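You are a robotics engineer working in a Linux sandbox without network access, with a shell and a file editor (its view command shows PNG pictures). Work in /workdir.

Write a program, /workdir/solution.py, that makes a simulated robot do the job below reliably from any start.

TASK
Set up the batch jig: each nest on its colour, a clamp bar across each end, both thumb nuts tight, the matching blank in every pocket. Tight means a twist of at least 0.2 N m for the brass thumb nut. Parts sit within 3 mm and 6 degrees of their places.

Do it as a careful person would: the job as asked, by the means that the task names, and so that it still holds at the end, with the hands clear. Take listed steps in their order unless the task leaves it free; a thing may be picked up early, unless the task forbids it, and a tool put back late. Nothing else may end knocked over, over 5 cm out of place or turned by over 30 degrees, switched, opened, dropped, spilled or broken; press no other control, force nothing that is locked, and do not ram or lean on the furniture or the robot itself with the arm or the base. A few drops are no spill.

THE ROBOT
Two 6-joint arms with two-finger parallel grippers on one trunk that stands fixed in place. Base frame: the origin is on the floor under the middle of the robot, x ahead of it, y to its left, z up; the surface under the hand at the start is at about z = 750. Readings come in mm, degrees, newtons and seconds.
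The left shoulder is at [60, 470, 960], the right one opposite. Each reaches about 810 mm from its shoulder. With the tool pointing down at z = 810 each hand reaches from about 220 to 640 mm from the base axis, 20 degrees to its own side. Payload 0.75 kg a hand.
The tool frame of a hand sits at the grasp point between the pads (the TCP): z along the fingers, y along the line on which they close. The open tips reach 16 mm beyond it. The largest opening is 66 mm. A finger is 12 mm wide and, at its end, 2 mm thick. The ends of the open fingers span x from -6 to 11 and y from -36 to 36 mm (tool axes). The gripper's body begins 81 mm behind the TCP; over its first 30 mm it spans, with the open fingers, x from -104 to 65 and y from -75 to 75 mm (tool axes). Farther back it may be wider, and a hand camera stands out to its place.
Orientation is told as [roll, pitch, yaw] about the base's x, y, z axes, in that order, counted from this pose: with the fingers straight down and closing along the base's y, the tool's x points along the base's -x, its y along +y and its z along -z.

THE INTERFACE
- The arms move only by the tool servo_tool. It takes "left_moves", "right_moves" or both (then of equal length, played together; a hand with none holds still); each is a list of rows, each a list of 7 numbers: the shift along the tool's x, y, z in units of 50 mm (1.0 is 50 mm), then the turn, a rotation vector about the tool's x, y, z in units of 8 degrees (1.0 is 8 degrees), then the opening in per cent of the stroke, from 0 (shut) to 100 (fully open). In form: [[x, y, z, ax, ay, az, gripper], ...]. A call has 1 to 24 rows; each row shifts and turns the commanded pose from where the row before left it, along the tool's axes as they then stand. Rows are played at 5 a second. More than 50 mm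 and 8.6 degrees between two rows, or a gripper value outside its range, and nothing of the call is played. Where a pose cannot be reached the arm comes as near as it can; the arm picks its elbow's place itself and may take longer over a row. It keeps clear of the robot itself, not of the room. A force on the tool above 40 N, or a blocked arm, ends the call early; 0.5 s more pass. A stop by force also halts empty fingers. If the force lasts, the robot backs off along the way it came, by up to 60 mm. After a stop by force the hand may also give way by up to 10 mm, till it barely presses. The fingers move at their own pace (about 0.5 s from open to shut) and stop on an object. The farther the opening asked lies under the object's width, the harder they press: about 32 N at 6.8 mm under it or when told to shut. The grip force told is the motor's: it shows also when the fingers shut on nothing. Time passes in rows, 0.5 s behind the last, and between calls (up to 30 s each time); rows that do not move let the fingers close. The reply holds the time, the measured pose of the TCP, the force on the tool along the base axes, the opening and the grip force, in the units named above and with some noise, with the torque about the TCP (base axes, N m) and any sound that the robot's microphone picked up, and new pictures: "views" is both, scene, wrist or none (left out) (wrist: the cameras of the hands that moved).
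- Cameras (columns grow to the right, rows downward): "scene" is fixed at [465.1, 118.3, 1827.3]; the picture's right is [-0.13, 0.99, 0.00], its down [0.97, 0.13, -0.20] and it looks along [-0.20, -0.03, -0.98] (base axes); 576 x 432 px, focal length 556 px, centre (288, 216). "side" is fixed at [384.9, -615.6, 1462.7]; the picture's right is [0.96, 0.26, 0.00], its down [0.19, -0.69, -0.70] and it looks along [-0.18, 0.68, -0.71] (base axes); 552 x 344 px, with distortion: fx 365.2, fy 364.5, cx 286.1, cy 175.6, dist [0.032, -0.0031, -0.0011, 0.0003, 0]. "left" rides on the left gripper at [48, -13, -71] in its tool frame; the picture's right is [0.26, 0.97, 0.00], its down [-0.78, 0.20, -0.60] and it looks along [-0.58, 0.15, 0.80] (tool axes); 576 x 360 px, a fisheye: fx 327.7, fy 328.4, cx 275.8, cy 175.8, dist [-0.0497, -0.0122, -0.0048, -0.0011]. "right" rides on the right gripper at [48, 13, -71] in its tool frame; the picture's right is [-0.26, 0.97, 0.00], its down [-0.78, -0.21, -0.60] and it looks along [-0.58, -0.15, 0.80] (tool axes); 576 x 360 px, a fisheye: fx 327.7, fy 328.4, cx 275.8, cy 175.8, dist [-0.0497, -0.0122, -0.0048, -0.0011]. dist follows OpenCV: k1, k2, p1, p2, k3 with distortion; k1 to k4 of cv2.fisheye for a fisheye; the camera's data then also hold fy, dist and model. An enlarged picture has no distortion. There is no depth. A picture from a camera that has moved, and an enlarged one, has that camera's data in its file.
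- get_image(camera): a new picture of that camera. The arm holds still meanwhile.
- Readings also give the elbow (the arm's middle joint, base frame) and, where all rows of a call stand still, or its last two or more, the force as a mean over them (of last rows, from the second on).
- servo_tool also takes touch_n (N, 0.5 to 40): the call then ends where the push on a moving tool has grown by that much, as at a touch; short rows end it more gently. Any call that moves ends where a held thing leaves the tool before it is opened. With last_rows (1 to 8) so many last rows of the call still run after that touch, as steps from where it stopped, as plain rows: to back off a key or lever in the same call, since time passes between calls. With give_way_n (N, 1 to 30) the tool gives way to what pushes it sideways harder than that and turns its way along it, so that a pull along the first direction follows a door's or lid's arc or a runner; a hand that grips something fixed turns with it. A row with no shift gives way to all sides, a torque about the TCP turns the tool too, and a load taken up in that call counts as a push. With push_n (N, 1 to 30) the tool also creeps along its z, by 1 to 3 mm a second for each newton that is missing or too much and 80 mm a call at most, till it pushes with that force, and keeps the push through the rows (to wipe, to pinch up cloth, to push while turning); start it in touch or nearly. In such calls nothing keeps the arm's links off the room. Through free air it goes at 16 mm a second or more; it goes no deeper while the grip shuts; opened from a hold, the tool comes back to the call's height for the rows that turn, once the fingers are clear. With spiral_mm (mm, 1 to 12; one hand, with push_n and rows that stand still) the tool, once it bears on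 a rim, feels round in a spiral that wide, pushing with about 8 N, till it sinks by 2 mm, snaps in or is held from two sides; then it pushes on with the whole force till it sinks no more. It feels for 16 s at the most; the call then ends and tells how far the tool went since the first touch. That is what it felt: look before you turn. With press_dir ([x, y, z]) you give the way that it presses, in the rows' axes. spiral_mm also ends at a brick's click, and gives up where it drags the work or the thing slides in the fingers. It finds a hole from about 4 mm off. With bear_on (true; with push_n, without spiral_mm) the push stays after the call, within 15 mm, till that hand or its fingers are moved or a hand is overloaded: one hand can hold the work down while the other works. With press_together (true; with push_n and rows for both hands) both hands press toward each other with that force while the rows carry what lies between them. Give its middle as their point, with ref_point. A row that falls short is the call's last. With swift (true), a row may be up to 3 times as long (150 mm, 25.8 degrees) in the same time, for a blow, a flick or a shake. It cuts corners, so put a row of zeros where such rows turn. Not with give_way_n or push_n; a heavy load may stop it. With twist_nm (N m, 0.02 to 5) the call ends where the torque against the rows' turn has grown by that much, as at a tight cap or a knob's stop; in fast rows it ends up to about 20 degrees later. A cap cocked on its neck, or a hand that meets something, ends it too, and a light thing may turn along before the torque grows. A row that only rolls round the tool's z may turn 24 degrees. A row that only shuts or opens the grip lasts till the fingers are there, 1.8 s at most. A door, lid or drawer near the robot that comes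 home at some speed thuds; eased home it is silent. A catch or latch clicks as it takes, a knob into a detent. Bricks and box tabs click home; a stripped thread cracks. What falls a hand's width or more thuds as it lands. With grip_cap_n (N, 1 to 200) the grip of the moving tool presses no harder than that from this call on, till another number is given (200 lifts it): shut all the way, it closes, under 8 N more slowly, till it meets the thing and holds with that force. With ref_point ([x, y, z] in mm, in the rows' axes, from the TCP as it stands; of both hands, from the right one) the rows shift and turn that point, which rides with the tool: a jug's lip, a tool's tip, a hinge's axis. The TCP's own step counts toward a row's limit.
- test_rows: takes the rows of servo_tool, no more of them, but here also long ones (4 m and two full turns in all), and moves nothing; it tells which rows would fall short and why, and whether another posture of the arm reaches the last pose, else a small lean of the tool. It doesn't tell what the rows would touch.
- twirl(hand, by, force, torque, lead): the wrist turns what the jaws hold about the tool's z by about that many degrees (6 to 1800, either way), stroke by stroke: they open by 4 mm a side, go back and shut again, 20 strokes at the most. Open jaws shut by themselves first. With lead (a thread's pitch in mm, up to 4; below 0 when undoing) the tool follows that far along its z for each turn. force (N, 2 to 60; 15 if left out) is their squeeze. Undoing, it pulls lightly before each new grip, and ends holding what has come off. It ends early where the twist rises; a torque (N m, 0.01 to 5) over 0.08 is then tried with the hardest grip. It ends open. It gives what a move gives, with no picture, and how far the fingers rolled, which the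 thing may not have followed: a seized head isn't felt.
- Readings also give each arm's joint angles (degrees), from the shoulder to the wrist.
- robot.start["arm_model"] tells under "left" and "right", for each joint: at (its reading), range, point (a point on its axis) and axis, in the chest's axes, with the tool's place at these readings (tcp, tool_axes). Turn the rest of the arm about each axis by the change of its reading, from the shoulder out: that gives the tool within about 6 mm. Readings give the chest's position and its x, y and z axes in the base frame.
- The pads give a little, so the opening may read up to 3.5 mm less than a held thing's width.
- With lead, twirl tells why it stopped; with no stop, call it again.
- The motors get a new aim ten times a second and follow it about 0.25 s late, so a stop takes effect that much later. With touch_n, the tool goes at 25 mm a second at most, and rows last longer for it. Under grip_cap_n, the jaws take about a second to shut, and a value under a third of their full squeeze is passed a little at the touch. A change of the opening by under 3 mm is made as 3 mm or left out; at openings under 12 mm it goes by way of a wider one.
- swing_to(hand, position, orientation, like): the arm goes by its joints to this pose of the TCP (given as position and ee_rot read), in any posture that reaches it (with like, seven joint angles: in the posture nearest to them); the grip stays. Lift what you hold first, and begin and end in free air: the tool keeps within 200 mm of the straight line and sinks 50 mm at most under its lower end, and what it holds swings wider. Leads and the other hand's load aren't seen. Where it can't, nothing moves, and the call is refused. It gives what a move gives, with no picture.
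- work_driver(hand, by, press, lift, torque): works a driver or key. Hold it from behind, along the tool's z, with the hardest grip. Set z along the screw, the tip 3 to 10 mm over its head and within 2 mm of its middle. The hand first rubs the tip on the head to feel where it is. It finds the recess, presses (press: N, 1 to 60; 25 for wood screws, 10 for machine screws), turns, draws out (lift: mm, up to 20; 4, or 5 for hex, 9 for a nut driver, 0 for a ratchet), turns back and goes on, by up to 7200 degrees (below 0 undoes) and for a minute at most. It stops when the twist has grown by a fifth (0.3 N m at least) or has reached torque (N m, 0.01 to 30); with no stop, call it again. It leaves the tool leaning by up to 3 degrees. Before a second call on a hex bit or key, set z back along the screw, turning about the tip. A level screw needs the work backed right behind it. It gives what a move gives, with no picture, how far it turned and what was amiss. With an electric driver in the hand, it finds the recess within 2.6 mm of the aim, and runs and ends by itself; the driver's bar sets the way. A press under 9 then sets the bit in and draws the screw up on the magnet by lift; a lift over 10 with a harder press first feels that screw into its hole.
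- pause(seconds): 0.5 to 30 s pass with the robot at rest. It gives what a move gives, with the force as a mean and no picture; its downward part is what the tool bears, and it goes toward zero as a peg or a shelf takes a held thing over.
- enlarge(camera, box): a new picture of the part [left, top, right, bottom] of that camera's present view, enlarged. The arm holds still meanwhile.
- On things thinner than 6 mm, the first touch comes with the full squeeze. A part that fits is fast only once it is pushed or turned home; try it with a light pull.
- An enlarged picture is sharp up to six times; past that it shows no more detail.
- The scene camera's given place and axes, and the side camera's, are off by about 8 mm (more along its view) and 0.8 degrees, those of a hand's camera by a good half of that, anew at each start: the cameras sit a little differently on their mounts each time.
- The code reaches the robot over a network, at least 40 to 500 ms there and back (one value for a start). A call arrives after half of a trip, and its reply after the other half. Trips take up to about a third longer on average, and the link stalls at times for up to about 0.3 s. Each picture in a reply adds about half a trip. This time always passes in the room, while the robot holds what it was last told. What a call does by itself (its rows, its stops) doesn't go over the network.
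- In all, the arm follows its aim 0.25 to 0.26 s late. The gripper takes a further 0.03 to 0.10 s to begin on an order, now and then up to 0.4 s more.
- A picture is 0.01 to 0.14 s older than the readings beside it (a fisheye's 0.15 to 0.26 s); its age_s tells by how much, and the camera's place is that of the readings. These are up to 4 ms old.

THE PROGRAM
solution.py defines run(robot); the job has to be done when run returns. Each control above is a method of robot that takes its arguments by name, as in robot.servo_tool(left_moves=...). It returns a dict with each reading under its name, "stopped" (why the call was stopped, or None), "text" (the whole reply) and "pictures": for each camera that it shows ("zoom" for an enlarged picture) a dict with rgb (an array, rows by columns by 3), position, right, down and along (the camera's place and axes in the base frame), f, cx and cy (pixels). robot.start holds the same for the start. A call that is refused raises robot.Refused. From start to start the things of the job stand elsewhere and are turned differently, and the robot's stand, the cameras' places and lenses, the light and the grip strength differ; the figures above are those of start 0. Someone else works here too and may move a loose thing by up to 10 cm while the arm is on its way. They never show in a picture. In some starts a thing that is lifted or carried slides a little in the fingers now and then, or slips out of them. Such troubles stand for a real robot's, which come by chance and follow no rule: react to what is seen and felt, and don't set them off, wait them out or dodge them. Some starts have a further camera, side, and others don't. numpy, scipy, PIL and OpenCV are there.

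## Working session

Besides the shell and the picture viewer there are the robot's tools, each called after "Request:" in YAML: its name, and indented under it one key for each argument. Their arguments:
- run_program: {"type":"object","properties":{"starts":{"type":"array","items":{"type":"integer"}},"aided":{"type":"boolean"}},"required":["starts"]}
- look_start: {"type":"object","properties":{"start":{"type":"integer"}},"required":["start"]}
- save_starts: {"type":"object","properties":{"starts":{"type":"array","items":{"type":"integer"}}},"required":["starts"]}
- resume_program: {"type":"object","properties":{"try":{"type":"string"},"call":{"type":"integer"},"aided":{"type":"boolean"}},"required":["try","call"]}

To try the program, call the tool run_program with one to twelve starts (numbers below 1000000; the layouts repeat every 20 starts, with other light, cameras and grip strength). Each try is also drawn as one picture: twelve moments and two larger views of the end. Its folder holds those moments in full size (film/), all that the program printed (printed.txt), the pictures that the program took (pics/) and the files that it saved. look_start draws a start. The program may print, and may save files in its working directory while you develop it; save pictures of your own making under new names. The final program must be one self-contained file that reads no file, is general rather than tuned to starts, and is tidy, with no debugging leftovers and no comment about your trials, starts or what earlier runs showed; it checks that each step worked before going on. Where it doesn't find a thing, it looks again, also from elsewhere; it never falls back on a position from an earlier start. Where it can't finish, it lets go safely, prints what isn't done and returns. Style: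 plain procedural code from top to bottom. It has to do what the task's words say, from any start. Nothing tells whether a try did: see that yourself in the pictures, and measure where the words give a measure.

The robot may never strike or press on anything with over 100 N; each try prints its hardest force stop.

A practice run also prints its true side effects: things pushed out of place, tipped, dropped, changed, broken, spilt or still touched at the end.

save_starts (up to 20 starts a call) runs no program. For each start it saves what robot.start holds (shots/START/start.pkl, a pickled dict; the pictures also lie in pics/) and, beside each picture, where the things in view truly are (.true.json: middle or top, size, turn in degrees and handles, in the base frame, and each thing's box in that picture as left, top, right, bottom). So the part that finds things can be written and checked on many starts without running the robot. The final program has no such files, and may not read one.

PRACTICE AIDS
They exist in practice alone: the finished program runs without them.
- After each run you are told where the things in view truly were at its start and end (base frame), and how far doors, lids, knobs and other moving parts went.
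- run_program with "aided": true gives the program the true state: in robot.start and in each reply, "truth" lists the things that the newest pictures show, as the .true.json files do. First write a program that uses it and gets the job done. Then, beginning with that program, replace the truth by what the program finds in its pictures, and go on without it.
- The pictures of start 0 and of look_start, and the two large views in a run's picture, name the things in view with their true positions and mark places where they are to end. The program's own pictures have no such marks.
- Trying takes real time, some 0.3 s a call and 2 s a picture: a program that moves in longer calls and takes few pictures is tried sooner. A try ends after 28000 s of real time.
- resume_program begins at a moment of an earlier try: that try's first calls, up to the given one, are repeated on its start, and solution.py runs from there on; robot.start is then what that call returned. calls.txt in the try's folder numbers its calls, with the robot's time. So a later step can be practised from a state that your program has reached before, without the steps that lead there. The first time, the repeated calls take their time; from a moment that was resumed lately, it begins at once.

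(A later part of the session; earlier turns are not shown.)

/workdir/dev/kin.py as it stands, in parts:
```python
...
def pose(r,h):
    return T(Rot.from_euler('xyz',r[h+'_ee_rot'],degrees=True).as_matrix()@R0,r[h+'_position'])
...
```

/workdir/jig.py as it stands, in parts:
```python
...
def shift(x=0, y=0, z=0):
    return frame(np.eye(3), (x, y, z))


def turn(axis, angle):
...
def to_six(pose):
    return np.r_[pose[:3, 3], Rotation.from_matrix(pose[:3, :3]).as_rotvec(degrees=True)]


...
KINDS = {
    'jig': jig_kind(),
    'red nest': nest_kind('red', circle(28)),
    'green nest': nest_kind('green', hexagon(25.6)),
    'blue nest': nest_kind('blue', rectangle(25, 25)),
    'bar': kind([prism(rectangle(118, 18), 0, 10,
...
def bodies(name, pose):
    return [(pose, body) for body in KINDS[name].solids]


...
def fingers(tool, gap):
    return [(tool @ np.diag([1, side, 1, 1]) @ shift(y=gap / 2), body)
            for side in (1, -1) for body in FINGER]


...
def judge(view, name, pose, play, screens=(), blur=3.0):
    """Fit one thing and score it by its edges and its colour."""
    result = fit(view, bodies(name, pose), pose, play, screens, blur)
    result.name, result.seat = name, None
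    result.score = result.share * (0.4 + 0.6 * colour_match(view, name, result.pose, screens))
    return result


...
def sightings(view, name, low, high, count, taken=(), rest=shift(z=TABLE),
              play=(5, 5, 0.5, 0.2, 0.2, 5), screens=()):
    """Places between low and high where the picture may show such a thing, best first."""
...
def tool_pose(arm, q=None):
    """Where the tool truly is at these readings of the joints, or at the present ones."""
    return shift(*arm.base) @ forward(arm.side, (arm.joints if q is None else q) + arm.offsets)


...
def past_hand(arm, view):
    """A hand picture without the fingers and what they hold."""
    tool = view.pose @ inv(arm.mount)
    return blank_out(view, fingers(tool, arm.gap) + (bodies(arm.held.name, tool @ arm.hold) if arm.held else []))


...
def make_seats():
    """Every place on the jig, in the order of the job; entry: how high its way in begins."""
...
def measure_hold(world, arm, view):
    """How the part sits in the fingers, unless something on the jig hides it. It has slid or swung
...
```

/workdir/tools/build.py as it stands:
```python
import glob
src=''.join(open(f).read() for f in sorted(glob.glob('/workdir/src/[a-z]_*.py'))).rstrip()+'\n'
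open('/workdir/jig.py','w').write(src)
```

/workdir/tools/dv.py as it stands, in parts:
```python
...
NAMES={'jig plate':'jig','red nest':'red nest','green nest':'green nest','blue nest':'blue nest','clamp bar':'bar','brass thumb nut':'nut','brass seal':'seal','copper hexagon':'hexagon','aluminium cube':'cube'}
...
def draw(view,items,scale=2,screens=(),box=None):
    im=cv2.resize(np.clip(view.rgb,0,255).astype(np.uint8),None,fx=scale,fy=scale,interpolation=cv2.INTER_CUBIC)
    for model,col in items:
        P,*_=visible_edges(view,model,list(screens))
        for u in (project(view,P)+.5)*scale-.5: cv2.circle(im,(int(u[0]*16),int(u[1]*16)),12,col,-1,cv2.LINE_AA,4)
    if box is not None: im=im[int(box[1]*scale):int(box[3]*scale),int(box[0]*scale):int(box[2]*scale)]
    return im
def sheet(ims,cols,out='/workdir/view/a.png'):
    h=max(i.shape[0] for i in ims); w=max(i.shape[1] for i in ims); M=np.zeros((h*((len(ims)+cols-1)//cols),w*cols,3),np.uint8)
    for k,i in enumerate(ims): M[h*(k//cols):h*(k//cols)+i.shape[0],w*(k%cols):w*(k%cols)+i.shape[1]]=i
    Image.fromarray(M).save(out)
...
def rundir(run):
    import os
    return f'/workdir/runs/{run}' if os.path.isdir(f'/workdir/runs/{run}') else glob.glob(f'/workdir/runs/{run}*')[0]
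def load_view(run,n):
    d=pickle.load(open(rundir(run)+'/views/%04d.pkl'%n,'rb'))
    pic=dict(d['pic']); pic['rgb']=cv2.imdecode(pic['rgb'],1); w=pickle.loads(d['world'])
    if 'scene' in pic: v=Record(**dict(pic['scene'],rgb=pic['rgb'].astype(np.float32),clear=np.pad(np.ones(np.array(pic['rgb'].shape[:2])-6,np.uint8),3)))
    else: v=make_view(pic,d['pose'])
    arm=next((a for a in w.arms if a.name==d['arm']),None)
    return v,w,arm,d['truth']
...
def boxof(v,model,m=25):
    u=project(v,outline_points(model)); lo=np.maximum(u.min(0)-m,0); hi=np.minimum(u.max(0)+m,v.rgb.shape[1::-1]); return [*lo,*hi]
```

```bash
cd /workdir; cat > tools/seg.sh <<'E'
#!/bin/bash
# seg.sh run from to
awk -v a=$2 -v b=$3 '$1+0>=a && $1+0<=b && $1 ~ /^[0-9]+$/' /workdir/runs/$1/log.txt | cut -c1-${4:-220}
E
chmod +x tools/seg.sh; tools/seg.sh 032_start12 190 285 260
```

```text
 190  205.7     glide -> 13 rows, off [-0.3 -0.6 -0.7  0.  -0.   0.5] gap 17.5 
 192  207.3   approach -> miss [-0.69 -0.66 -0.77  0.29 -0.12  0.23] 
 193  208.1   lower -> short 0.41 drift [-0.56 -0.13] F [-0.1, 0.2, 0.6] 
 194  208.8   lower -> short 2.42 drift [-0.25 -0.1 ] F [-1.2, -2.0, 8.5] 
 197  211.3 put_down -> done (10 calls 0.0s)
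 197  211.3 plan  
 197  211.3 plan -> bar SEAT [-84.   0.] cost 2.78 | ('left', 16, -22) q [  37.   28.  107.    9.   58. -149.] 
 197  211.3 pick bar [ 257.5 -127.2  750. ] h-90.0 t0.0 ('left', 16, -22) q [ 70.  58.  55.   4.  54. -23.]
 204  220.3   locate -> True [ 255.3 -126.1  748.5] h-89.6 t0.5 true [253.0, -132.0] z750.0 yaw 91.0 tilt 0 
 207  223.2   approach -> miss [ 0.49  0.27  0.39 -0.01 -0.07 -0.14] 
 207  223.2       REFUSED swing_to {'hand': 'left', 'position': [252.6, -112.1, 768.6], 'orientation': [2.6, -14.9, -91.8], 'like': [70.8, 56.9, 0.0, 55.2, 3.6, 53.1, -22.5]} it found no way there; nothing moved
 207  223.2       TROUBLE in swing : a move was refused: it found no way there; nothing moved
 207  223.2 PRINT Looking again: a move was refused: it found no way there; nothing moved
 215  230.7 survey  
 223  233.4 survey -> jig [317.2 152.9 750. ] h-88.4 t0.0 true [313.0, 148.0] z750.0 yaw -88.0 tilt 0
 223  233.4 plan  
 223  233.4 plan -> bar SEAT [84.  0.] cost 1.58 | ('right', 0, -22) q [67. 61. 41. -2. 77. 63.] 
 223  233.4 pick bar [ 357.2 -244.5  750. ] h-29.8 t0.0 ('right', 0, -22) q [ 41.  25. 118.  -2.  36.  68.]
 227  243.2   locate -> True [ 359.  -245.   750.9] h-30.0 t0.4 true [355.0, -249.0] z750.0 yaw 150.0 tilt 0 
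 230  245.9   approach -> miss [-0.3   0.91 -0.55  0.1  -0.02 -0.15] 
 231  246.7   lower -> short -0.37 drift [-0.94 -0.92] F [0.1, 0.7, 1.0] 
 234  249.3 pick -> True gap 17.5 (11 calls 0.2s)
 234  249.3 insert  
 235  252.5     glide -> 13 rows, off [ 0.1 -1.   1.9  0.1 -0.5  0.5] gap 17.5 
 238  254.3   measure_hold -> change [-0.17 -0.37  0.73 -0.35  0.28 -0.32] share 0.81 gap 17.5 true [314.0, 62.0] z827.0 yaw -178.0 tilt 0 
 238  254.3   find_jig -> reach 0 share 0.88 n 921 moved [-0.59  1.04  0.91  0.18  0.11 -0.13] 
 241  257.1   approach -> miss [ 0.43  0.46  0.89  0.07 -0.32 -0.15] 
 243  258.2   measure_hold -> change [-0.08 -0.01  0.13 -0.06  0.06 -0.05] share 0.78 gap 17.5 true [317.0, 64.0] z794.0 yaw -178.0 tilt 1 
 243  258.2   find_jig -> reach 0 share 0.92 n 634 moved [ 0.22 -0.35  0.41  0.15  0.13  0.17] 
 243  258.2   sideways -> 0.84 [ 0.89 -0.   20.57 -0.27  0.08 -0.17] 
 244  259.3   lower -> short -0.88 drift [-0.37 -0.6 ] F [0.8, 1.5, 0.2] 
 245  260.1   lower -> short -1.27 drift [0.04 0.21] F [-0.1, 1.7, 0.1] 
 246  260.9   lower -> short 1.54 drift [0.02 0.  ] F [-0.1, 0.5, 6.6] 
 251  264.5   find_jig -> reach 0 share 0.75 n 1037 moved [-0.2   0.05 -0.04 -0.22  0.15 -0.05] 
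 251  264.5   seat_sighting -> bar score 0.80 share 0.81 lie [ 0.27 -0.33  0.47 -1.09  0.06 -0.02] IN true [316.0, 64.0] z774.0 yaw -178.0 tilt 0 
 251  264.5 insert -> done (17 calls 0.6s)
 251  264.5 plan  
 251  264.5 plan -> bar SEAT [-84.   0.] cost 3.32 | ('left', 16, -22) q [  36.   28.  106.    9.   59. -149.] (0 calls 2.6s)
 251  264.5 pick bar [ 256.  -126.6  750. ] h-89.7 t0.0 ('left', 16, -22) q [ 70.  57.  55.   4.  53. -23.]
 258  276.4   locate -> True [ 255.1 -126.1  748.7] h-89.7 t0.5 true [253.0, -132.0] z750.0 yaw 91.0 tilt 0 
 259  277.4   approach -> miss [ 0.66 -0.69  0.36 -0.08  0.27 -0.02] 
 259  277.4       REFUSED swing_to {'hand': 'left', 'position': [252.3, -112.3, 769.0], 'orientation': [2.7, -14.9, -92.0], 'like': [70.8, 56.8, 0.0, 55.2, 3.5, 53.1, -22.6]} it found no way there; nothing moved
 259  277.4       TROUBLE in swing : a move was refused: it found no way there; nothing moved
 259  277.4 PRINT Looking again: a move was refused: it found no way there; nothing moved
 267  285.0 survey  
 275  287.7 survey -> jig [317.2 152.8 750. ] h-88.3 t0.0 true [313.0, 148.0] z750.0 yaw -88.0 tilt 0
 275  287.7 plan  
 275  287.7 plan -> bar SEAT [-84.   0.] cost 3.20 | ('left', 16, -22) q [  36.   29.  107.    9.   59. -149.] (0 calls 2.6s)
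 275  287.7 pick bar [ 256.  -126.6  750. ] h-89.7 t0.0 ('left', 16, -22) q [ 70.  57.  55.   4.  53. -23.]
 279  299.9   locate -> True [ 254.9 -126.2  748.5] h-89.8 t0.5 true [253.0, -132.0] z750.0 yaw 91.0 tilt 0 
 280  300.9   approach -> miss [ 0.12 -0.05 -0.23 -0.01 -0.16 -0.02] 
 280  300.9       REFUSED swing_to {'hand': 'left', 'position': [252.3, -112.5, 768.9], 'orientation': [2.7, -15.1, -92.1], 'like': [70.8, 56.8, 0.0, 55.4, 3.6, 52.8, -22.7]} it found no way there; nothing moved
 280  300.9       TROUBLE in swing : a move was refused: it found no way there; nothing moved
 280  300.9 PRINT Looking again: a move was refused: it found no way there; nothing moved
```

```bash
cd /workdir; tools/seg.sh 032_start16 420 520 200; echo; tools/seg.sh 032_start17 608 700 200
```

```text
 421  519.4   find_jig -> reach 0 share 0.70 n 1149 moved [-0.07 -0.1  -0.34  0.08  0.02 -0.  ] 
 421  519.4   seat_sighting -> nut score 0.79 share 0.81 lie [-0.36 -1.18  3.53 -0.45  0.64  0.39] IN true [440.0, 274.0] z784.0 yaw 92.0 tilt 0 
 421  519.4 tighten -> done (56 calls 0.8s)
 421  519.4 plan  
 421  519.4 plan -> nut SEAT [84.  0.] cost 2.33 | ('right', 29, 0) q [56. 61. 41.  2. 47. -4.] 
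 421  519.4 pick nut [ 360.  -328.6  750. ] h123.3 t0.0 ('right', 29, 0) q [  10.   29.  116.   34.   52. -136.]
 428  528.4   locate -> True [ 356.4 -325.8  750.9] h123.3 t0.8 true [440.0, 274.0] z784.0 yaw 92.0 tilt 0 
 431  531.3   approach -> miss [-0.02 -1.26 -0.3   0.09  0.21  0.05] 
 432  532.2   lower -> short -0.29 drift [-1.61 -0.06] F [0.2, 0.0, 0.7] 
 435  535.0 pick -> True gap 24.4 (14 calls 0.1s)
 435  535.0 insert  
 436  539.3     glide -> 18 rows, off [-0.1 -0.5  1.8  0.1 -0.5 -0.5] gap 24.4 
 439  541.3   measure_hold -> change [-0.91 -0.14  0.61 -0.05  1.1   0.03] share 0.81 gap 24.4 true [440.0, 274.0] z784.0 yaw 92.0 tilt 0 
 439  541.3   find_jig -> reach 0 share 0.81 n 1224 moved [ 1.06 -0.1   0.25 -0.53 -0.19 -0.11] 
 444  546.1   approach -> miss [ 0.64 -0.86  0.41  0.05 -0.15  0.17] 
 446  547.2   measure_hold -> change [ 1.07  0.09  0.25  0.24 -4.44 -0.02] share 0.77 gap 24.4 true [440.0, 274.0] z784.0 yaw 92.0 tilt 0 
 446  547.2   find_jig -> reach 0 share 0.77 n 1059 moved [-0.28 -0.44  0.46  0.15  0.1  -0.02] 
 446  547.2   sideways -> 2.28 [-0.34 -1.89 10.47  0.45 -4.04 -0.25] 
 450  551.5   approach -> miss [-0.53  0.15  0.09 -0.03 -0.02 -0.09] 
 452  552.6   measure_hold -> change [ 1.75 -0.16 -3.23 -0.1  -7.36 -0.05] share 0.29 SLID 0.75 gap 24.4 true [440.0, 274.0] z784.0 yaw 92.0 tilt 0 
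 452  552.6   find_jig -> reach 0 share 0.76 n 1002 moved [ 0.12  0.32 -0.29 -0.09 -0.05 -0.04] 
 452  552.6   sideways -> 1.55 [ 2.3   0.91 10.23 -0.26 -7.46  0.01] 
 452  552.6     TROUBLE in approach : the right arm cannot get there
 452  552.6 PRINT Looking again: the right arm cannot get there
 456  557.2 set_aside  
 456  557.2   put_down  
 457  559.3       glide -> 7 rows, off [ 0.   0.8 -0.4  0.1 -0.7 -0.2] gap 24.4 
 461  562.9     approach -> miss [ 0.08  0.74 -0.07 -0.33 -0.17  0.12] 
 462  563.8     lower -> short 1.06 drift [-0.38 -0.54] F [-0.5, -1.8, 2.2] 
 463  564.6     lower -> short 5.95 drift [0.86 1.29] F [-1.7, -3.0, 7.8] 
 466  568.2   put_down -> done (10 calls 0.0s)
 470  572.2 survey  
 485  585.2   look_closer -> [311.83 128.89 750.  ] ['seal 0.82 [312. 129.]'] 
 485  585.2 survey -> jig [428.7 181.1 750. ] h-89.4 t0.0 true [440.0, 190.0] z750.0 yaw -90.0 tilt 0
 485  585.2 plan  
 485  585.2 plan -> nut SEAT [84.  0.] cost 0.07 | ('left', 0, 0) q [ 45.  45.  68.  -4.  69. -31.] 
 485  585.2 pick nut [321.6   7.8 750. ] h1.7 t0.0 ('left', 0, 0) q [60. 49. 68. -4. 64. 60.]
 489  589.2   locate -> True [321.7   8.6 748.1] h1.7 t0.6 true [440.0, 274.0] z784.0 yaw 92.0 tilt 0 
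 492  592.1   approach -> miss [-0.73  0.15  0.02  0.17  0.12  0.27] 
 493  593.0   lower -> short -0.40 drift [-0.69  0.37] F [0.3, -0.2, 0.7] 
 496  595.7 pick -> True gap 25.2 (11 calls 0.1s)
 496  595.7 insert  
 497  598.6     glide -> 11 rows, off [ 0.4  0.9  0.4 -0.1  0.2  0.5] gap 25.2 
 500  600.5   measure_hold -> change [0.11 0.16 0.5  0.11 0.2  0.02] share 0.68 gap 25.2 true [440.0, 274.0] z784.0 yaw 92.0 tilt 0 
 500  600.5   find_jig -> reach 0 share 0.75 n 658 moved [-0.16 -0.67  1.37  0.34  0.82  0.24] 
 501  602.0   approach -> miss [ 0.73  0.45  0.43 -0.07 -0.02  0.17] 
 503  603.1   measure_hold -> change [ 0.08 -0.07 -0.08 -0.24 -0.1  -0.01] share 0.77 gap 25.2 true [440.0, 274.0] z784.0 yaw 92.0 tilt 0 
 503  603.1   find_jig -> reach 0 share 0.77 n 578 moved [ 0.1  -0.12 -0.33 -0.02  0.02  0.04] 
 503  603.1   sideways -> 1.15 [-1.3   0.1  12.51 -0.26  0.08 -0.08] 
 505  605.4   approach -> miss [-0.33 -0.22  0.6  -0.02 -0.02  0.09] 
 507  606.5   measure_hold -> change [ 0.02  0.02 -0.02  0.02 -0.03  0.01] share 0.77 gap 25.2 true [440.0, 274.0] z784.0 yaw 92.0 tilt 0 
 507  606.5   find_jig -> reach 0 share 0.78 n 590 moved [-0.2   0.38  0.03  0.    0.02 -0.04] 
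 507  606.5   sideways -> 2.38 [-1.85 -1.68 10.5  -0.26  0.55  0.  ] 
 511  610.7   approach -> miss [-0.63 -0.3  -0.41  0.17 -0.06 -0.1 ] 
 513  611.8   measure_hold -> change [ 0.01 -0.   -0.02 -0.    0.04 -0.01] share 0.77 gap 25.2 true [440.0, 274.0] z784.0 yaw 92.0 tilt 0 
 513  611.8   find_jig -> reach 0 share 0.77 n 570 moved [ 0.29 -0.14  0.04  0.03 -0.03 -0.04] 
 513  611.8   sideways -> 0.37 [-0.33 -0.24 12.77 -0.18  0.11 -0.  ] 
 514  613.3   lower -> short 2.68 drift [ 0.57 -0.15] F [-1.2, -0.2, 6.2] 
 515  614.8   swing -> q5 -75 M 0.08 at [429.1  96.2 815.3] gap 25.2 F [-1.9, 2.2, 6.4] 
 520  619.0   find_jig -> reach 0 share 0.68 n 668 moved [ 0.27  0.08 -0.59  0.29 -0.44 -0.  ] 
 520  619.0   seat_sighting -> nut score 0.84 share 0.85 lie [-0.04  0.06  6.94 -0.69  0.94 -0.01] IN true [440.0, 274.0] z784.0 yaw 92.0 tilt 0 
 520  619.0 insert -> done (24 calls 1.9s)
 520  619.0 tighten  
 520  619.0   free_rolls -> (-160, 160) ('left', 0, 0) q [ 45.  45.  68.  -5.  68. -30.] 

 611  860.5   locate -> True [ 282.6 -198.   751.1] h58.8 t5.1 true [281.0, -216.0] z750.0 yaw 117.0 tilt 0 
 616  866.2   approach -> miss [-0.16  0.21  0.09  0.17 -0.48 -0.13] 
 617  867.2   lower -> short -0.81 drift [-1.19 -1.72] F [-0.4, 0.2, 1.0] 
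 620  870.4 pick -> True gap 24.5 (13 calls 0.1s)
 620  870.4 insert  
 622  874.2   travel -> NO GLIDE hexagon [ 53.  22. 111. -10.  60.  -2.] -> [ 61.  58.  39.  10.  76. 122.] 
 624  875.5   measure_hold -> change [-2.44  0.32  0.76  1.27  4.07 -0.76] share 0.80 gap 24.5 true [320.0, 85.0] z814.0 yaw -4.0 tilt 5 
 624  875.5   find_jig -> reach 0 share 0.79 n 677 moved [ 0.11 -0.53  0.07 -0.23 -0.2  -0.13] 
 630  882.4   approach -> miss [-0.09 -0.12  0.87 -0.06 -0.1   0.23] 
 632  883.7   measure_hold -> change [ 0.38  0.06 -1.32  0.89  1.42  0.38] share 0.68 SLID 0.85 gap 24.5 true [317.0, 85.0] z776.0 yaw -4.0 tilt 1 
 632  883.7   find_jig -> reach 0 share 0.74 n 627 moved [-0.14  0.33 -0.15 -0.29 -0.21  0.28] 
 632  883.7   sideways -> 0.70 [ 0.11 -0.74 11.55  0.88  1.56 -0.07] 
 632  883.7     TROUBLE in approach : the right arm cannot get there
 632  883.7 PRINT Looking again: the right arm cannot get there
 636  889.0 set_aside  
 636  889.0   put_down  
 639  895.5       glide -> 18 rows, off [-0.1  1.3 -1.1  0.2  0.3  0.6] gap 24.5 
 644  900.6     approach -> miss [ 0.06  0.01 -0.31  0.06 -0.17  0.04] 
 645  901.6     lower -> short 0.22 drift [0.44 0.22] F [0.1, 1.3, 0.1] 
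 646  902.6     lower -> short 2.21 drift [ 0.11 -0.13] F [-1.3, 0.2, 5.3] 
 649  905.8   put_down -> done (13 calls 0.1s)
 653  910.4 survey  
 668  925.8   look_closer -> [ 312.35 -282.    750.  ] ['hexagon 0.73 [ 312. -282.]', 'hexagon 0.74 [ 311. -282.]', 'hexagon 0.73 [ 310. -282.]', 'hexagon 0.73 [ 309. -282.]'] 
 668  925.8 survey -> jig [360.6  54.9 750. ] h-3.2 t0.0 true [363.0, 38.0] z750.0 yaw -3.0 tilt 0
 668  925.8 plan  
 668  925.8 plan -> hexagon SEAT [-47.  45.] cost 0.72 | ('left', 0, 0) q [56. 35. 92.  3. 51. -8.] 
 668  925.8 pick hexagon [265.3 -50.5 750. ] h-121.1 t0.0 ('left', 0, 0) q [ 69.  58.  48.   3.  71. -53.]
 673  935.1   locate -> True [266.2 -49.6 750.8] h-119.7 t0.4 true [268.0, -66.0] z750.0 yaw 119.0 tilt 0 
 674  936.5   approach -> miss [-0.16 -0.44  0.6   0.12  0.18  0.06] 
 675  937.5   lower -> short -0.44 drift [ 0.18 -0.  ] F [1.2, -0.4, 1.2] 
 678  940.7 pick -> True gap 24.4 (10 calls 0.1s)
 678  940.7 insert  
 681  945.3     glide -> 9 rows, off [ 0.3  1.2 -0.9 -0.2  0.4 -0.2] gap 24.4 
 685  948.6   measure_hold -> change [ 0.01  0.2  -0.42 -0.28  0.36 -1.02] share 0.77 gap 24.4 true [320.0, 81.0] z818.0 yaw 175.0 tilt 2 
 685  948.6   find_jig -> reach 0 share 0.75 n 1012 moved [-0.04  0.25 -0.47 -0.49  0.07  0.26] 
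 686  950.4   approach -> miss [-0.7  -0.36 -0.57  0.13  0.11  0.05] 
 688  951.7   measure_hold -> change [-0.34 -0.18  1.1   0.98 -1.08  0.01] share 0.79 gap 24.4 true [317.0, 85.0] z778.0 yaw 177.0 tilt 1 
 688  951.7   find_jig -> reach 0 share 0.67 n 797 moved [ 0.33 -0.05 -0.03 -0.49  0.25 -0.03] 
 688  951.7   sideways -> 0.80 [-0.32 -0.72 15.16  1.21 -0.59  0.32] 
 690  954.5   approach -> miss [-0.12  0.3  -0.54 -0.04 -0.03  0.16] 
 692  955.7   measure_hold -> change [ 0.29  0.01 -0.86 -1.07  0.96  0.43] share 0.76 gap 24.4 true [319.0, 85.0] z776.0 yaw 176.0 tilt 1 
 692  955.7   find_jig -> reach 0 share 0.66 n 797 moved [-0.33 -0.42 -0.58 -0.23  0.    0.  ] 
 692  955.7   sideways -> 0.94 [ 0.29  0.62 13.33 -1.01  1.07  0.4 ] 
 694  958.5   approach -> miss [-0.34  0.28 -0.19 -0.08 -0.26 -0.13] 
 696  959.8   measure_hold -> change [-0.2  -0.01  0.69  0.99 -1.03 -0.28] share 0.78 gap 24.4 true [318.0, 85.0] z776.0 yaw 176.0 tilt 2 
 696  959.8   find_jig -> reach 0 share 0.66 n 795 moved [-0.04  0.32  0.39  0.22  0.09 -0.12] 
 696  959.8   sideways -> 0.19 [ 0.19 -0.05 13.73  1.01 -1.49 -0.05] 
 697  961.5     lower -> short -0.53 drift [-0.03  0.79] F [-0.1, 1.5, 0.8] 
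 698  962.4     lower -> short -0.60 drift [ 0.15 -0.31] F [0.6, 1.2, 1.5] 
 699  963.5     lower -> short 2.80 drift [ 0.1 -0. ] F [-1.9, 2.4, 6.8] 
 700  964.4     lower -> short 2.80 drift [ 0.  -0.1] F [-0.4, 1.9, 8.5] 
 700  964.4   push_in -> True z 1.3 
```

```bash
cd /workdir; cat > tools/an54.py <<'E'
from dv import *
for run in sys.argv[1:]:
    C=pickle.load(open(rundir(run)+'/calls.pkl','rb')); D=[]
    for a,b in zip(C,C[1:]):
        if a[1]=='swing_to' and b[1]=='pause':
            h=a[2]['hand']
            if a[3][h+'_position'][2]<825: D.append(np.array(b[3][h+'_position'])-a[3][h+'_position'])
    D=np.array(D); print(run,len(D),'mean',D.mean(0),'sd',D.std(0),'z pct',np.percentile(D[:,2],[2,10,50,90,98]))
    import re
    S=np.array([[float(x) for x in re.search(r'sideways -> (\S+) \[(.*)\]',l)[2].split()]+[float(l.split('->')[1].split()[0])] for l in open(rundir(run)+'/log.txt') if 'sideways ->' in l])
    print('   sideways n',len(S),np.percentile(S[:,6],[10,50,90]))
E
python tools/an54.py 032_start5 032_start11 032_start12 032_start14 032_start16 032_start17
cat > tools/an55.py <<'E'
from dv import *
ims=[]
v,w,arm,truth=load_view('032_start17',611)
part=min(w.parts,key=lambda p:norm(p.pose[:2,3]-[282,-198])); v=past_hand(arm,v)
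for f in sightings(v,'hexagon',part.pose[:2,3]-20,part.pose[:2,3]+20,3,[]):
    g=judge(v,'hexagon',f.pose,(3,3,1,.5,.5,3)); print(f.score,to_six(f.pose),g.score,to_six(g.pose))
    if not ims:
        for h in (f,g): ims.append(draw(v,[(bodies('hexagon',h.pose),(0,255,255))],6,box=boxof(v,bodies('hexagon',h.pose))))
for n in (439,446,452):
    v,w,arm,truth=load_view('032_start16',n); measure_hold(w,arm,v); m=bodies('nut',tool_pose(arm)@arm.hold)
    ims.append(draw(v,[(m,(0,255,255))],3.5,fingers(tool_pose(arm),arm.gap),boxof(v,m)))
sheet(ims,3)
E
python tools/an55.py
```

```text
032_start5 63 mean [-0.25  0.2  -1.11] sd [0.94 0.78 1.33] z pct [-3.93 -2.9  -0.8   0.2   0.73]
   sideways n 42 [0.48 1.27 2.03]
032_start11 69 mean [-0.2   0.01 -1.04] sd [0.79 0.78 1.42] z pct [-4.9  -2.88 -0.9   0.2   0.86]
   sideways n 39 [0.66 1.28 3.03]
032_start12 61 mean [-0.01  0.02 -0.52] sd [0.4  0.46 0.87] z pct [-2.36 -1.4  -0.5   0.4   1.04]
   sideways n 29 [0.46 0.84 1.65]
032_start14 41 mean [-0.14  0.11 -0.64] sd [0.38 0.37 0.61] z pct [-1.68 -1.4  -0.6   0.    0.6 ]
   sideways n 26 [0.4  0.81 1.51]
032_start16 48 mean [-0.15  0.08 -0.62] sd [0.47 0.53 0.75] z pct [-2.8  -1.3  -0.6   0.13  0.5 ]
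   sideways n 29 [0.29 0.88 1.56]
032_start17 54 mean [-0.29 -0.05 -1.02] sd [0.6  0.63 1.16] z pct [-3.99 -2.77 -0.85  0.1   0.5 ]
   sideways n 36 [0.34 0.91 2.28]
0.506547221263986 [ 281.48 -199.21  750.26   -0.35   -0.79   -2.65] 0.7160081851277984 [ 282.59 -198.01  751.07    2.8    -4.23   -1.26]
0.2723978523428656 [ 261.72 -183.74  749.82   -0.78   -0.19   46.11] 0.2803487291185728 [ 261.9  -184.16  749.69   -1.91   -0.34   44.99]
0.0767837936655734 [ 261.61 -215.16  750.11   -0.01   -0.     14.86] 0.08040036156086246 [ 261.72 -215.24  750.64   -0.03   -0.08   14.91]
```

View /workdir/view/a.png

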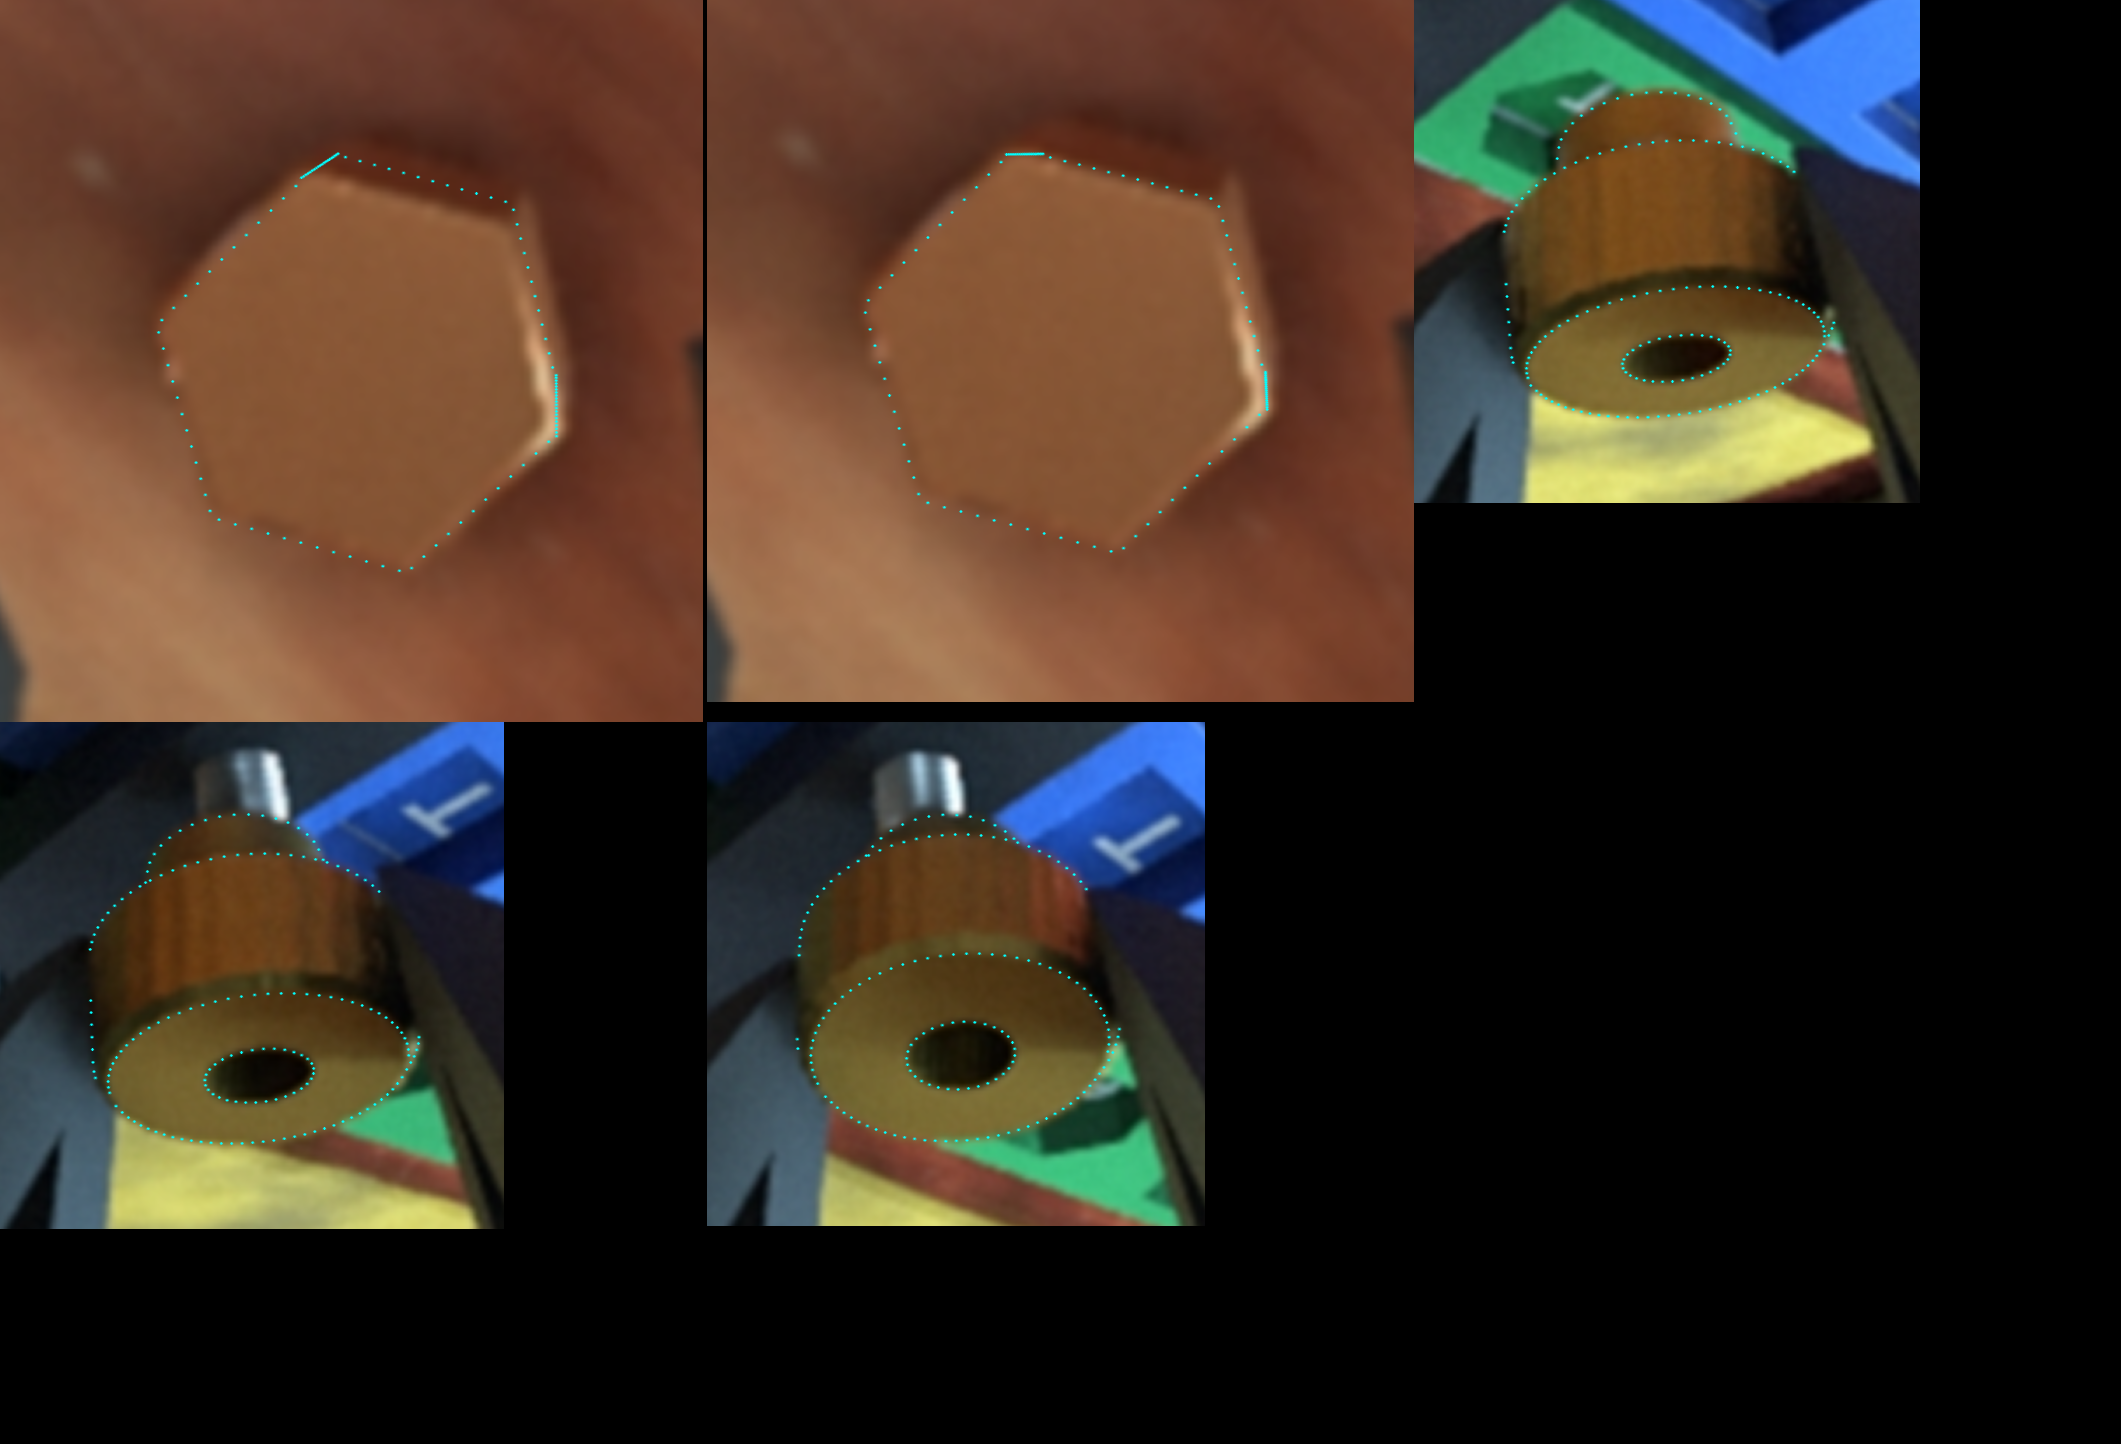

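```bash
cd /workdir; cat > tools/endstate.py <<'E'
from dv import *
# last true state of every part against its seat
for run in sys.argv[1:]:
    C=pickle.load(open(rundir(run)+'/calls.pkl','rb')); seats=make_seats(); last={}; jig=None
    for n,name,k,r in C:
        for t in r.get('truth',[]) or []:
            nm=NAMES.get(t['name'])
            if nm=='jig': jig=shift(*t['centre'][:2],750)@turn('z',t['yaw'])
            elif nm and jig is not None and n>len(C)-12:
                s=min((s for s in seats if s.name==nm),key=lambda s:norm((jig@s.pose)[:2,3]-t['centre'][:2]))
                p=jig@s.pose; last[id(s)]=(nm,round(norm(p[:2,3]-t['centre'][:2]),1),t['centre'][2]-p[2,3]-KINDS[nm].height/2,t['tilt'])
    print(run,len(last),'max xy',max(v[1] for v in last.values()),[v for v in last.values() if v[3]>1 or abs(v[2])>0.6])
E
python tools/endstate.py 032_start5 032_start11 032_start12 032_start14 032_start16 032_start17; grep -h "seat_sighting -> seal" runs/032_start*/log.txt | cut -c12-150
```

```text
032_start5 15 max xy 1.8 [('seal', np.float64(0.7), np.float64(1.0), 1)]
032_start11 15 max xy 1.4 [('seal', np.float64(0.0), np.float64(1.0), 4)]
032_start12 15 max xy 1.1 []
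032_start14 15 max xy 1.4 [('seal', np.float64(1.0), np.float64(1.0), 1)]
032_start16 15 max xy 1.4 []
032_start17 15 max xy 1.2 []
   seat_sighting -> seal score 0.81 share 0.82 lie [ 0.75 -0.58  2.51 -0.16 -0.63  1.35] IN true [445.0, -7.0] z764.0 yaw -91.0 tilt 0 
   seat_sighting -> seal score 0.88 share 0.89 lie [0.02 0.52 0.39 0.73 1.44 0.98] IN true [445.0, 86.0] z764.0 yaw 180.0 tilt 0 
   seat_sighting -> seal score 0.88 share 0.89 lie [ 0.01  0.03  0.82 -1.63 -2.99  0.74] IN true [445.0, 40.0] z764.0 yaw -98.0 tilt 4 
   seat_sighting -> seal score 0.80 share 0.80 lie [ 0.09  0.84  0.17  0.83 -1.49  0.36] IN true [445.0, 86.0] z764.0 yaw 180.0 tilt 0 
   seat_sighting -> seal score 0.78 share 0.78 lie [-0.   -0.02  0.65 -0.29 -2.94  0.31] IN true [445.0, 40.0] z764.0 yaw -98.0 tilt 4 
   seat_sighting -> seal score 0.80 share 0.81 lie [-0.38 -0.65 -0.44  0.44 -0.    0.1 ] IN true [445.0, -7.0] z764.0 yaw -91.0 tilt 0 
   seat_sighting -> seal score 0.83 share 0.83 lie [-1.27  0.02 -1.23 -0.06  0.38 -0.02] IN true [270.0, 99.0] z764.0 yaw 41.0 tilt 0 
   seat_sighting -> seal score 0.91 share 0.92 lie [ 0.56  0.5   0.82  0.37 -0.8   0.04] IN true [267.0, 193.0] z764.0 yaw 47.0 tilt 0 
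   seat_sighting -> seal score 0.84 share 0.85 lie [-0.12  0.06  0.35 -0.4  -0.1   0.51] IN true [268.0, 146.0] z764.0 yaw 60.0 tilt 1 
   seat_sighting -> seal score 0.87 share 0.88 lie [ 0.96  1.13  1.32 -1.35  0.97 -0.07] IN true [267.0, 193.0] z764.0 yaw 47.0 tilt 0 
   seat_sighting -> seal score 0.87 share 0.88 lie [ 0.12  0.28  0.22 -1.18 -0.13 -0.14] IN true [268.0, 146.0] z764.0 yaw 60.0 tilt 1 
   seat_sighting -> seal score 0.83 share 0.84 lie [ 0.21  0.89  0.22  0.04 -0.18  0.11] IN true [270.0, 99.0] z764.0 yaw 41.0 tilt 0 
   seat_sighting -> seal score 0.89 share 0.90 lie [-0.2   0.01  0.95 -0.35 -0.17 -0.77] IN true [295.0, 237.0] z764.0 yaw 151.0 tilt 0 
   seat_sighting -> seal score 0.88 share 0.89 lie [-0.04  0.48  0.49  0.92  0.08  0.14] IN true [294.0, 190.0] z765.0 yaw 121.0 tilt 1 
   seat_sighting -> seal score 0.90 share 0.91 lie [ 0.26 -0.02  0.35  0.49 -0.45  0.88] IN true [294.0, 142.0] z764.0 yaw -24.0 tilt 0 
   seat_sighting -> seal score 0.82 share 0.83 lie [ 0.02 -0.02  0.2   0.79 -1.01  0.18] IN true [295.0, 237.0] z764.0 yaw 151.0 tilt 0 
   seat_sighting -> seal score 0.82 share 0.83 lie [ 0.12 -0.02  0.68  1.08 -0.03 -0.23] IN true [294.0, 190.0] z765.0 yaw 121.0 tilt 1 
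   seat_sighting -> seal score 0.84 share 0.85 lie [ 0.28 -0.59  0.72  0.88 -1.82 -0.01] IN true [294.0, 142.0] z764.0 yaw -24.0 tilt 0 
   seat_sighting -> seal score 0.90 share 0.91 lie [ 0.37  0.43  0.78  0.38 -0.95  0.1 ] IN true [395.0, 237.0] z764.0 yaw 15.0 tilt 1 
   seat_sighting -> seal score 0.86 share 0.87 lie [ 0.69 -0.33  0.35 -0.93 -0.16 -0.12] IN true [395.0, 189.0] z764.0 yaw 33.0 tilt 0 
   seat_sighting -> seal score 0.90 share 0.91 lie [-0.85 -0.27  2.63 -0.09 -1.01 -0.33] IN true [395.0, 143.0] z764.0 yaw 55.0 tilt 1 
   seat_sighting -> seal score 0.76 share 0.77 lie [-1.09  0.39  0.97  0.45 -1.4  -0.44] IN true [395.0, 236.0] z764.0 yaw 15.0 tilt 1 
   seat_sighting -> seal score 0.75 share 0.75 lie [-0.13  0.1  -0.07  0.99 -1.24  0.34] IN true [395.0, 189.0] z764.0 yaw 33.0 tilt 0 
   seat_sighting -> seal score 0.81 share 0.82 lie [-0.34 -0.32 -0.79  1.39 -0.83 -0.14] IN true [395.0, 143.0] z764.0 yaw 55.0 tilt 1 
   seat_sighting -> seal score 0.84 share 0.85 lie [-0.96 -0.35  1.98 -1.58  0.91 -0.46] IN true [408.0, -10.0] z764.0 yaw 79.0 tilt 0 
   seat_sighting -> seal score 0.84 share 0.85 lie [ 0.31 -0.13  0.48 -0.25 -0.68 -0.25] IN true [314.0, -4.0] z764.0 yaw 65.0 tilt 0 
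   seat_sighting -> seal score 0.88 share 0.89 lie [ 0.55 -0.26  0.39 -1.68  0.13  0.47] IN true [361.0, -7.0] z764.0 yaw -21.0 tilt 0 
   seat_sighting -> seal score 0.91 share 0.92 lie [ 1.26  0.6   4.06 -1.91 -0.84  0.49] IN true [314.0, -4.0] z764.0 yaw 65.0 tilt 0 
   seat_sighting -> seal score 0.89 share 0.91 lie [ 0.49 -0.18  1.39 -1.99 -0.19 -0.07] IN true [361.0, -7.0] z764.0 yaw -21.0 tilt 0 
   seat_sighting -> seal score 0.83 share 0.84 lie [ 0.31 -0.58  2.69 -3.64 -1.56  0.22] IN true [408.0, -10.0] z764.0 yaw 79.0 tilt 0 
   seat_sighting -> seal score 0.80 share 0.81 lie [ 0.23 -1.1   1.01 -3.48 -0.95  1.36] IN true [491.0, -7.0] z765.0 yaw -19.0 tilt 1 
   seat_sighting -> seal score 0.88 share 0.89 lie [ 0.34 -0.32  1.62 -0.22  0.34  0.14] IN true [493.0, 39.0] z764.0 yaw -160.0 tilt 0 
   seat_sighting -> seal score 0.86 share 0.87 lie [ 0.03 -0.25  1.32  0.11  0.05  0.14] IN true [494.0, 86.0] z764.0 yaw -124.0 tilt 0 
   seat_sighting -> seal score 0.80 share 0.81 lie [-0.28  0.52 -0.16  0.98  0.04  0.18] IN true [494.0, 86.0] z764.0 yaw -124.0 tilt 0 
   seat_sighting -> seal score 0.78 share 0.78 lie [-1.22  0.14  0.91 -0.81  0.82  0.05] IN true [493.0, 39.0] z764.0 yaw -160.0 tilt 0 
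   seat_sighting -> seal score 0.84 share 0.85 lie [ 0.11  0.39  0.96  0.81 -1.8  -0.09] IN true [491.0, -7.0] z765.0 yaw -19.0 tilt 1 
```

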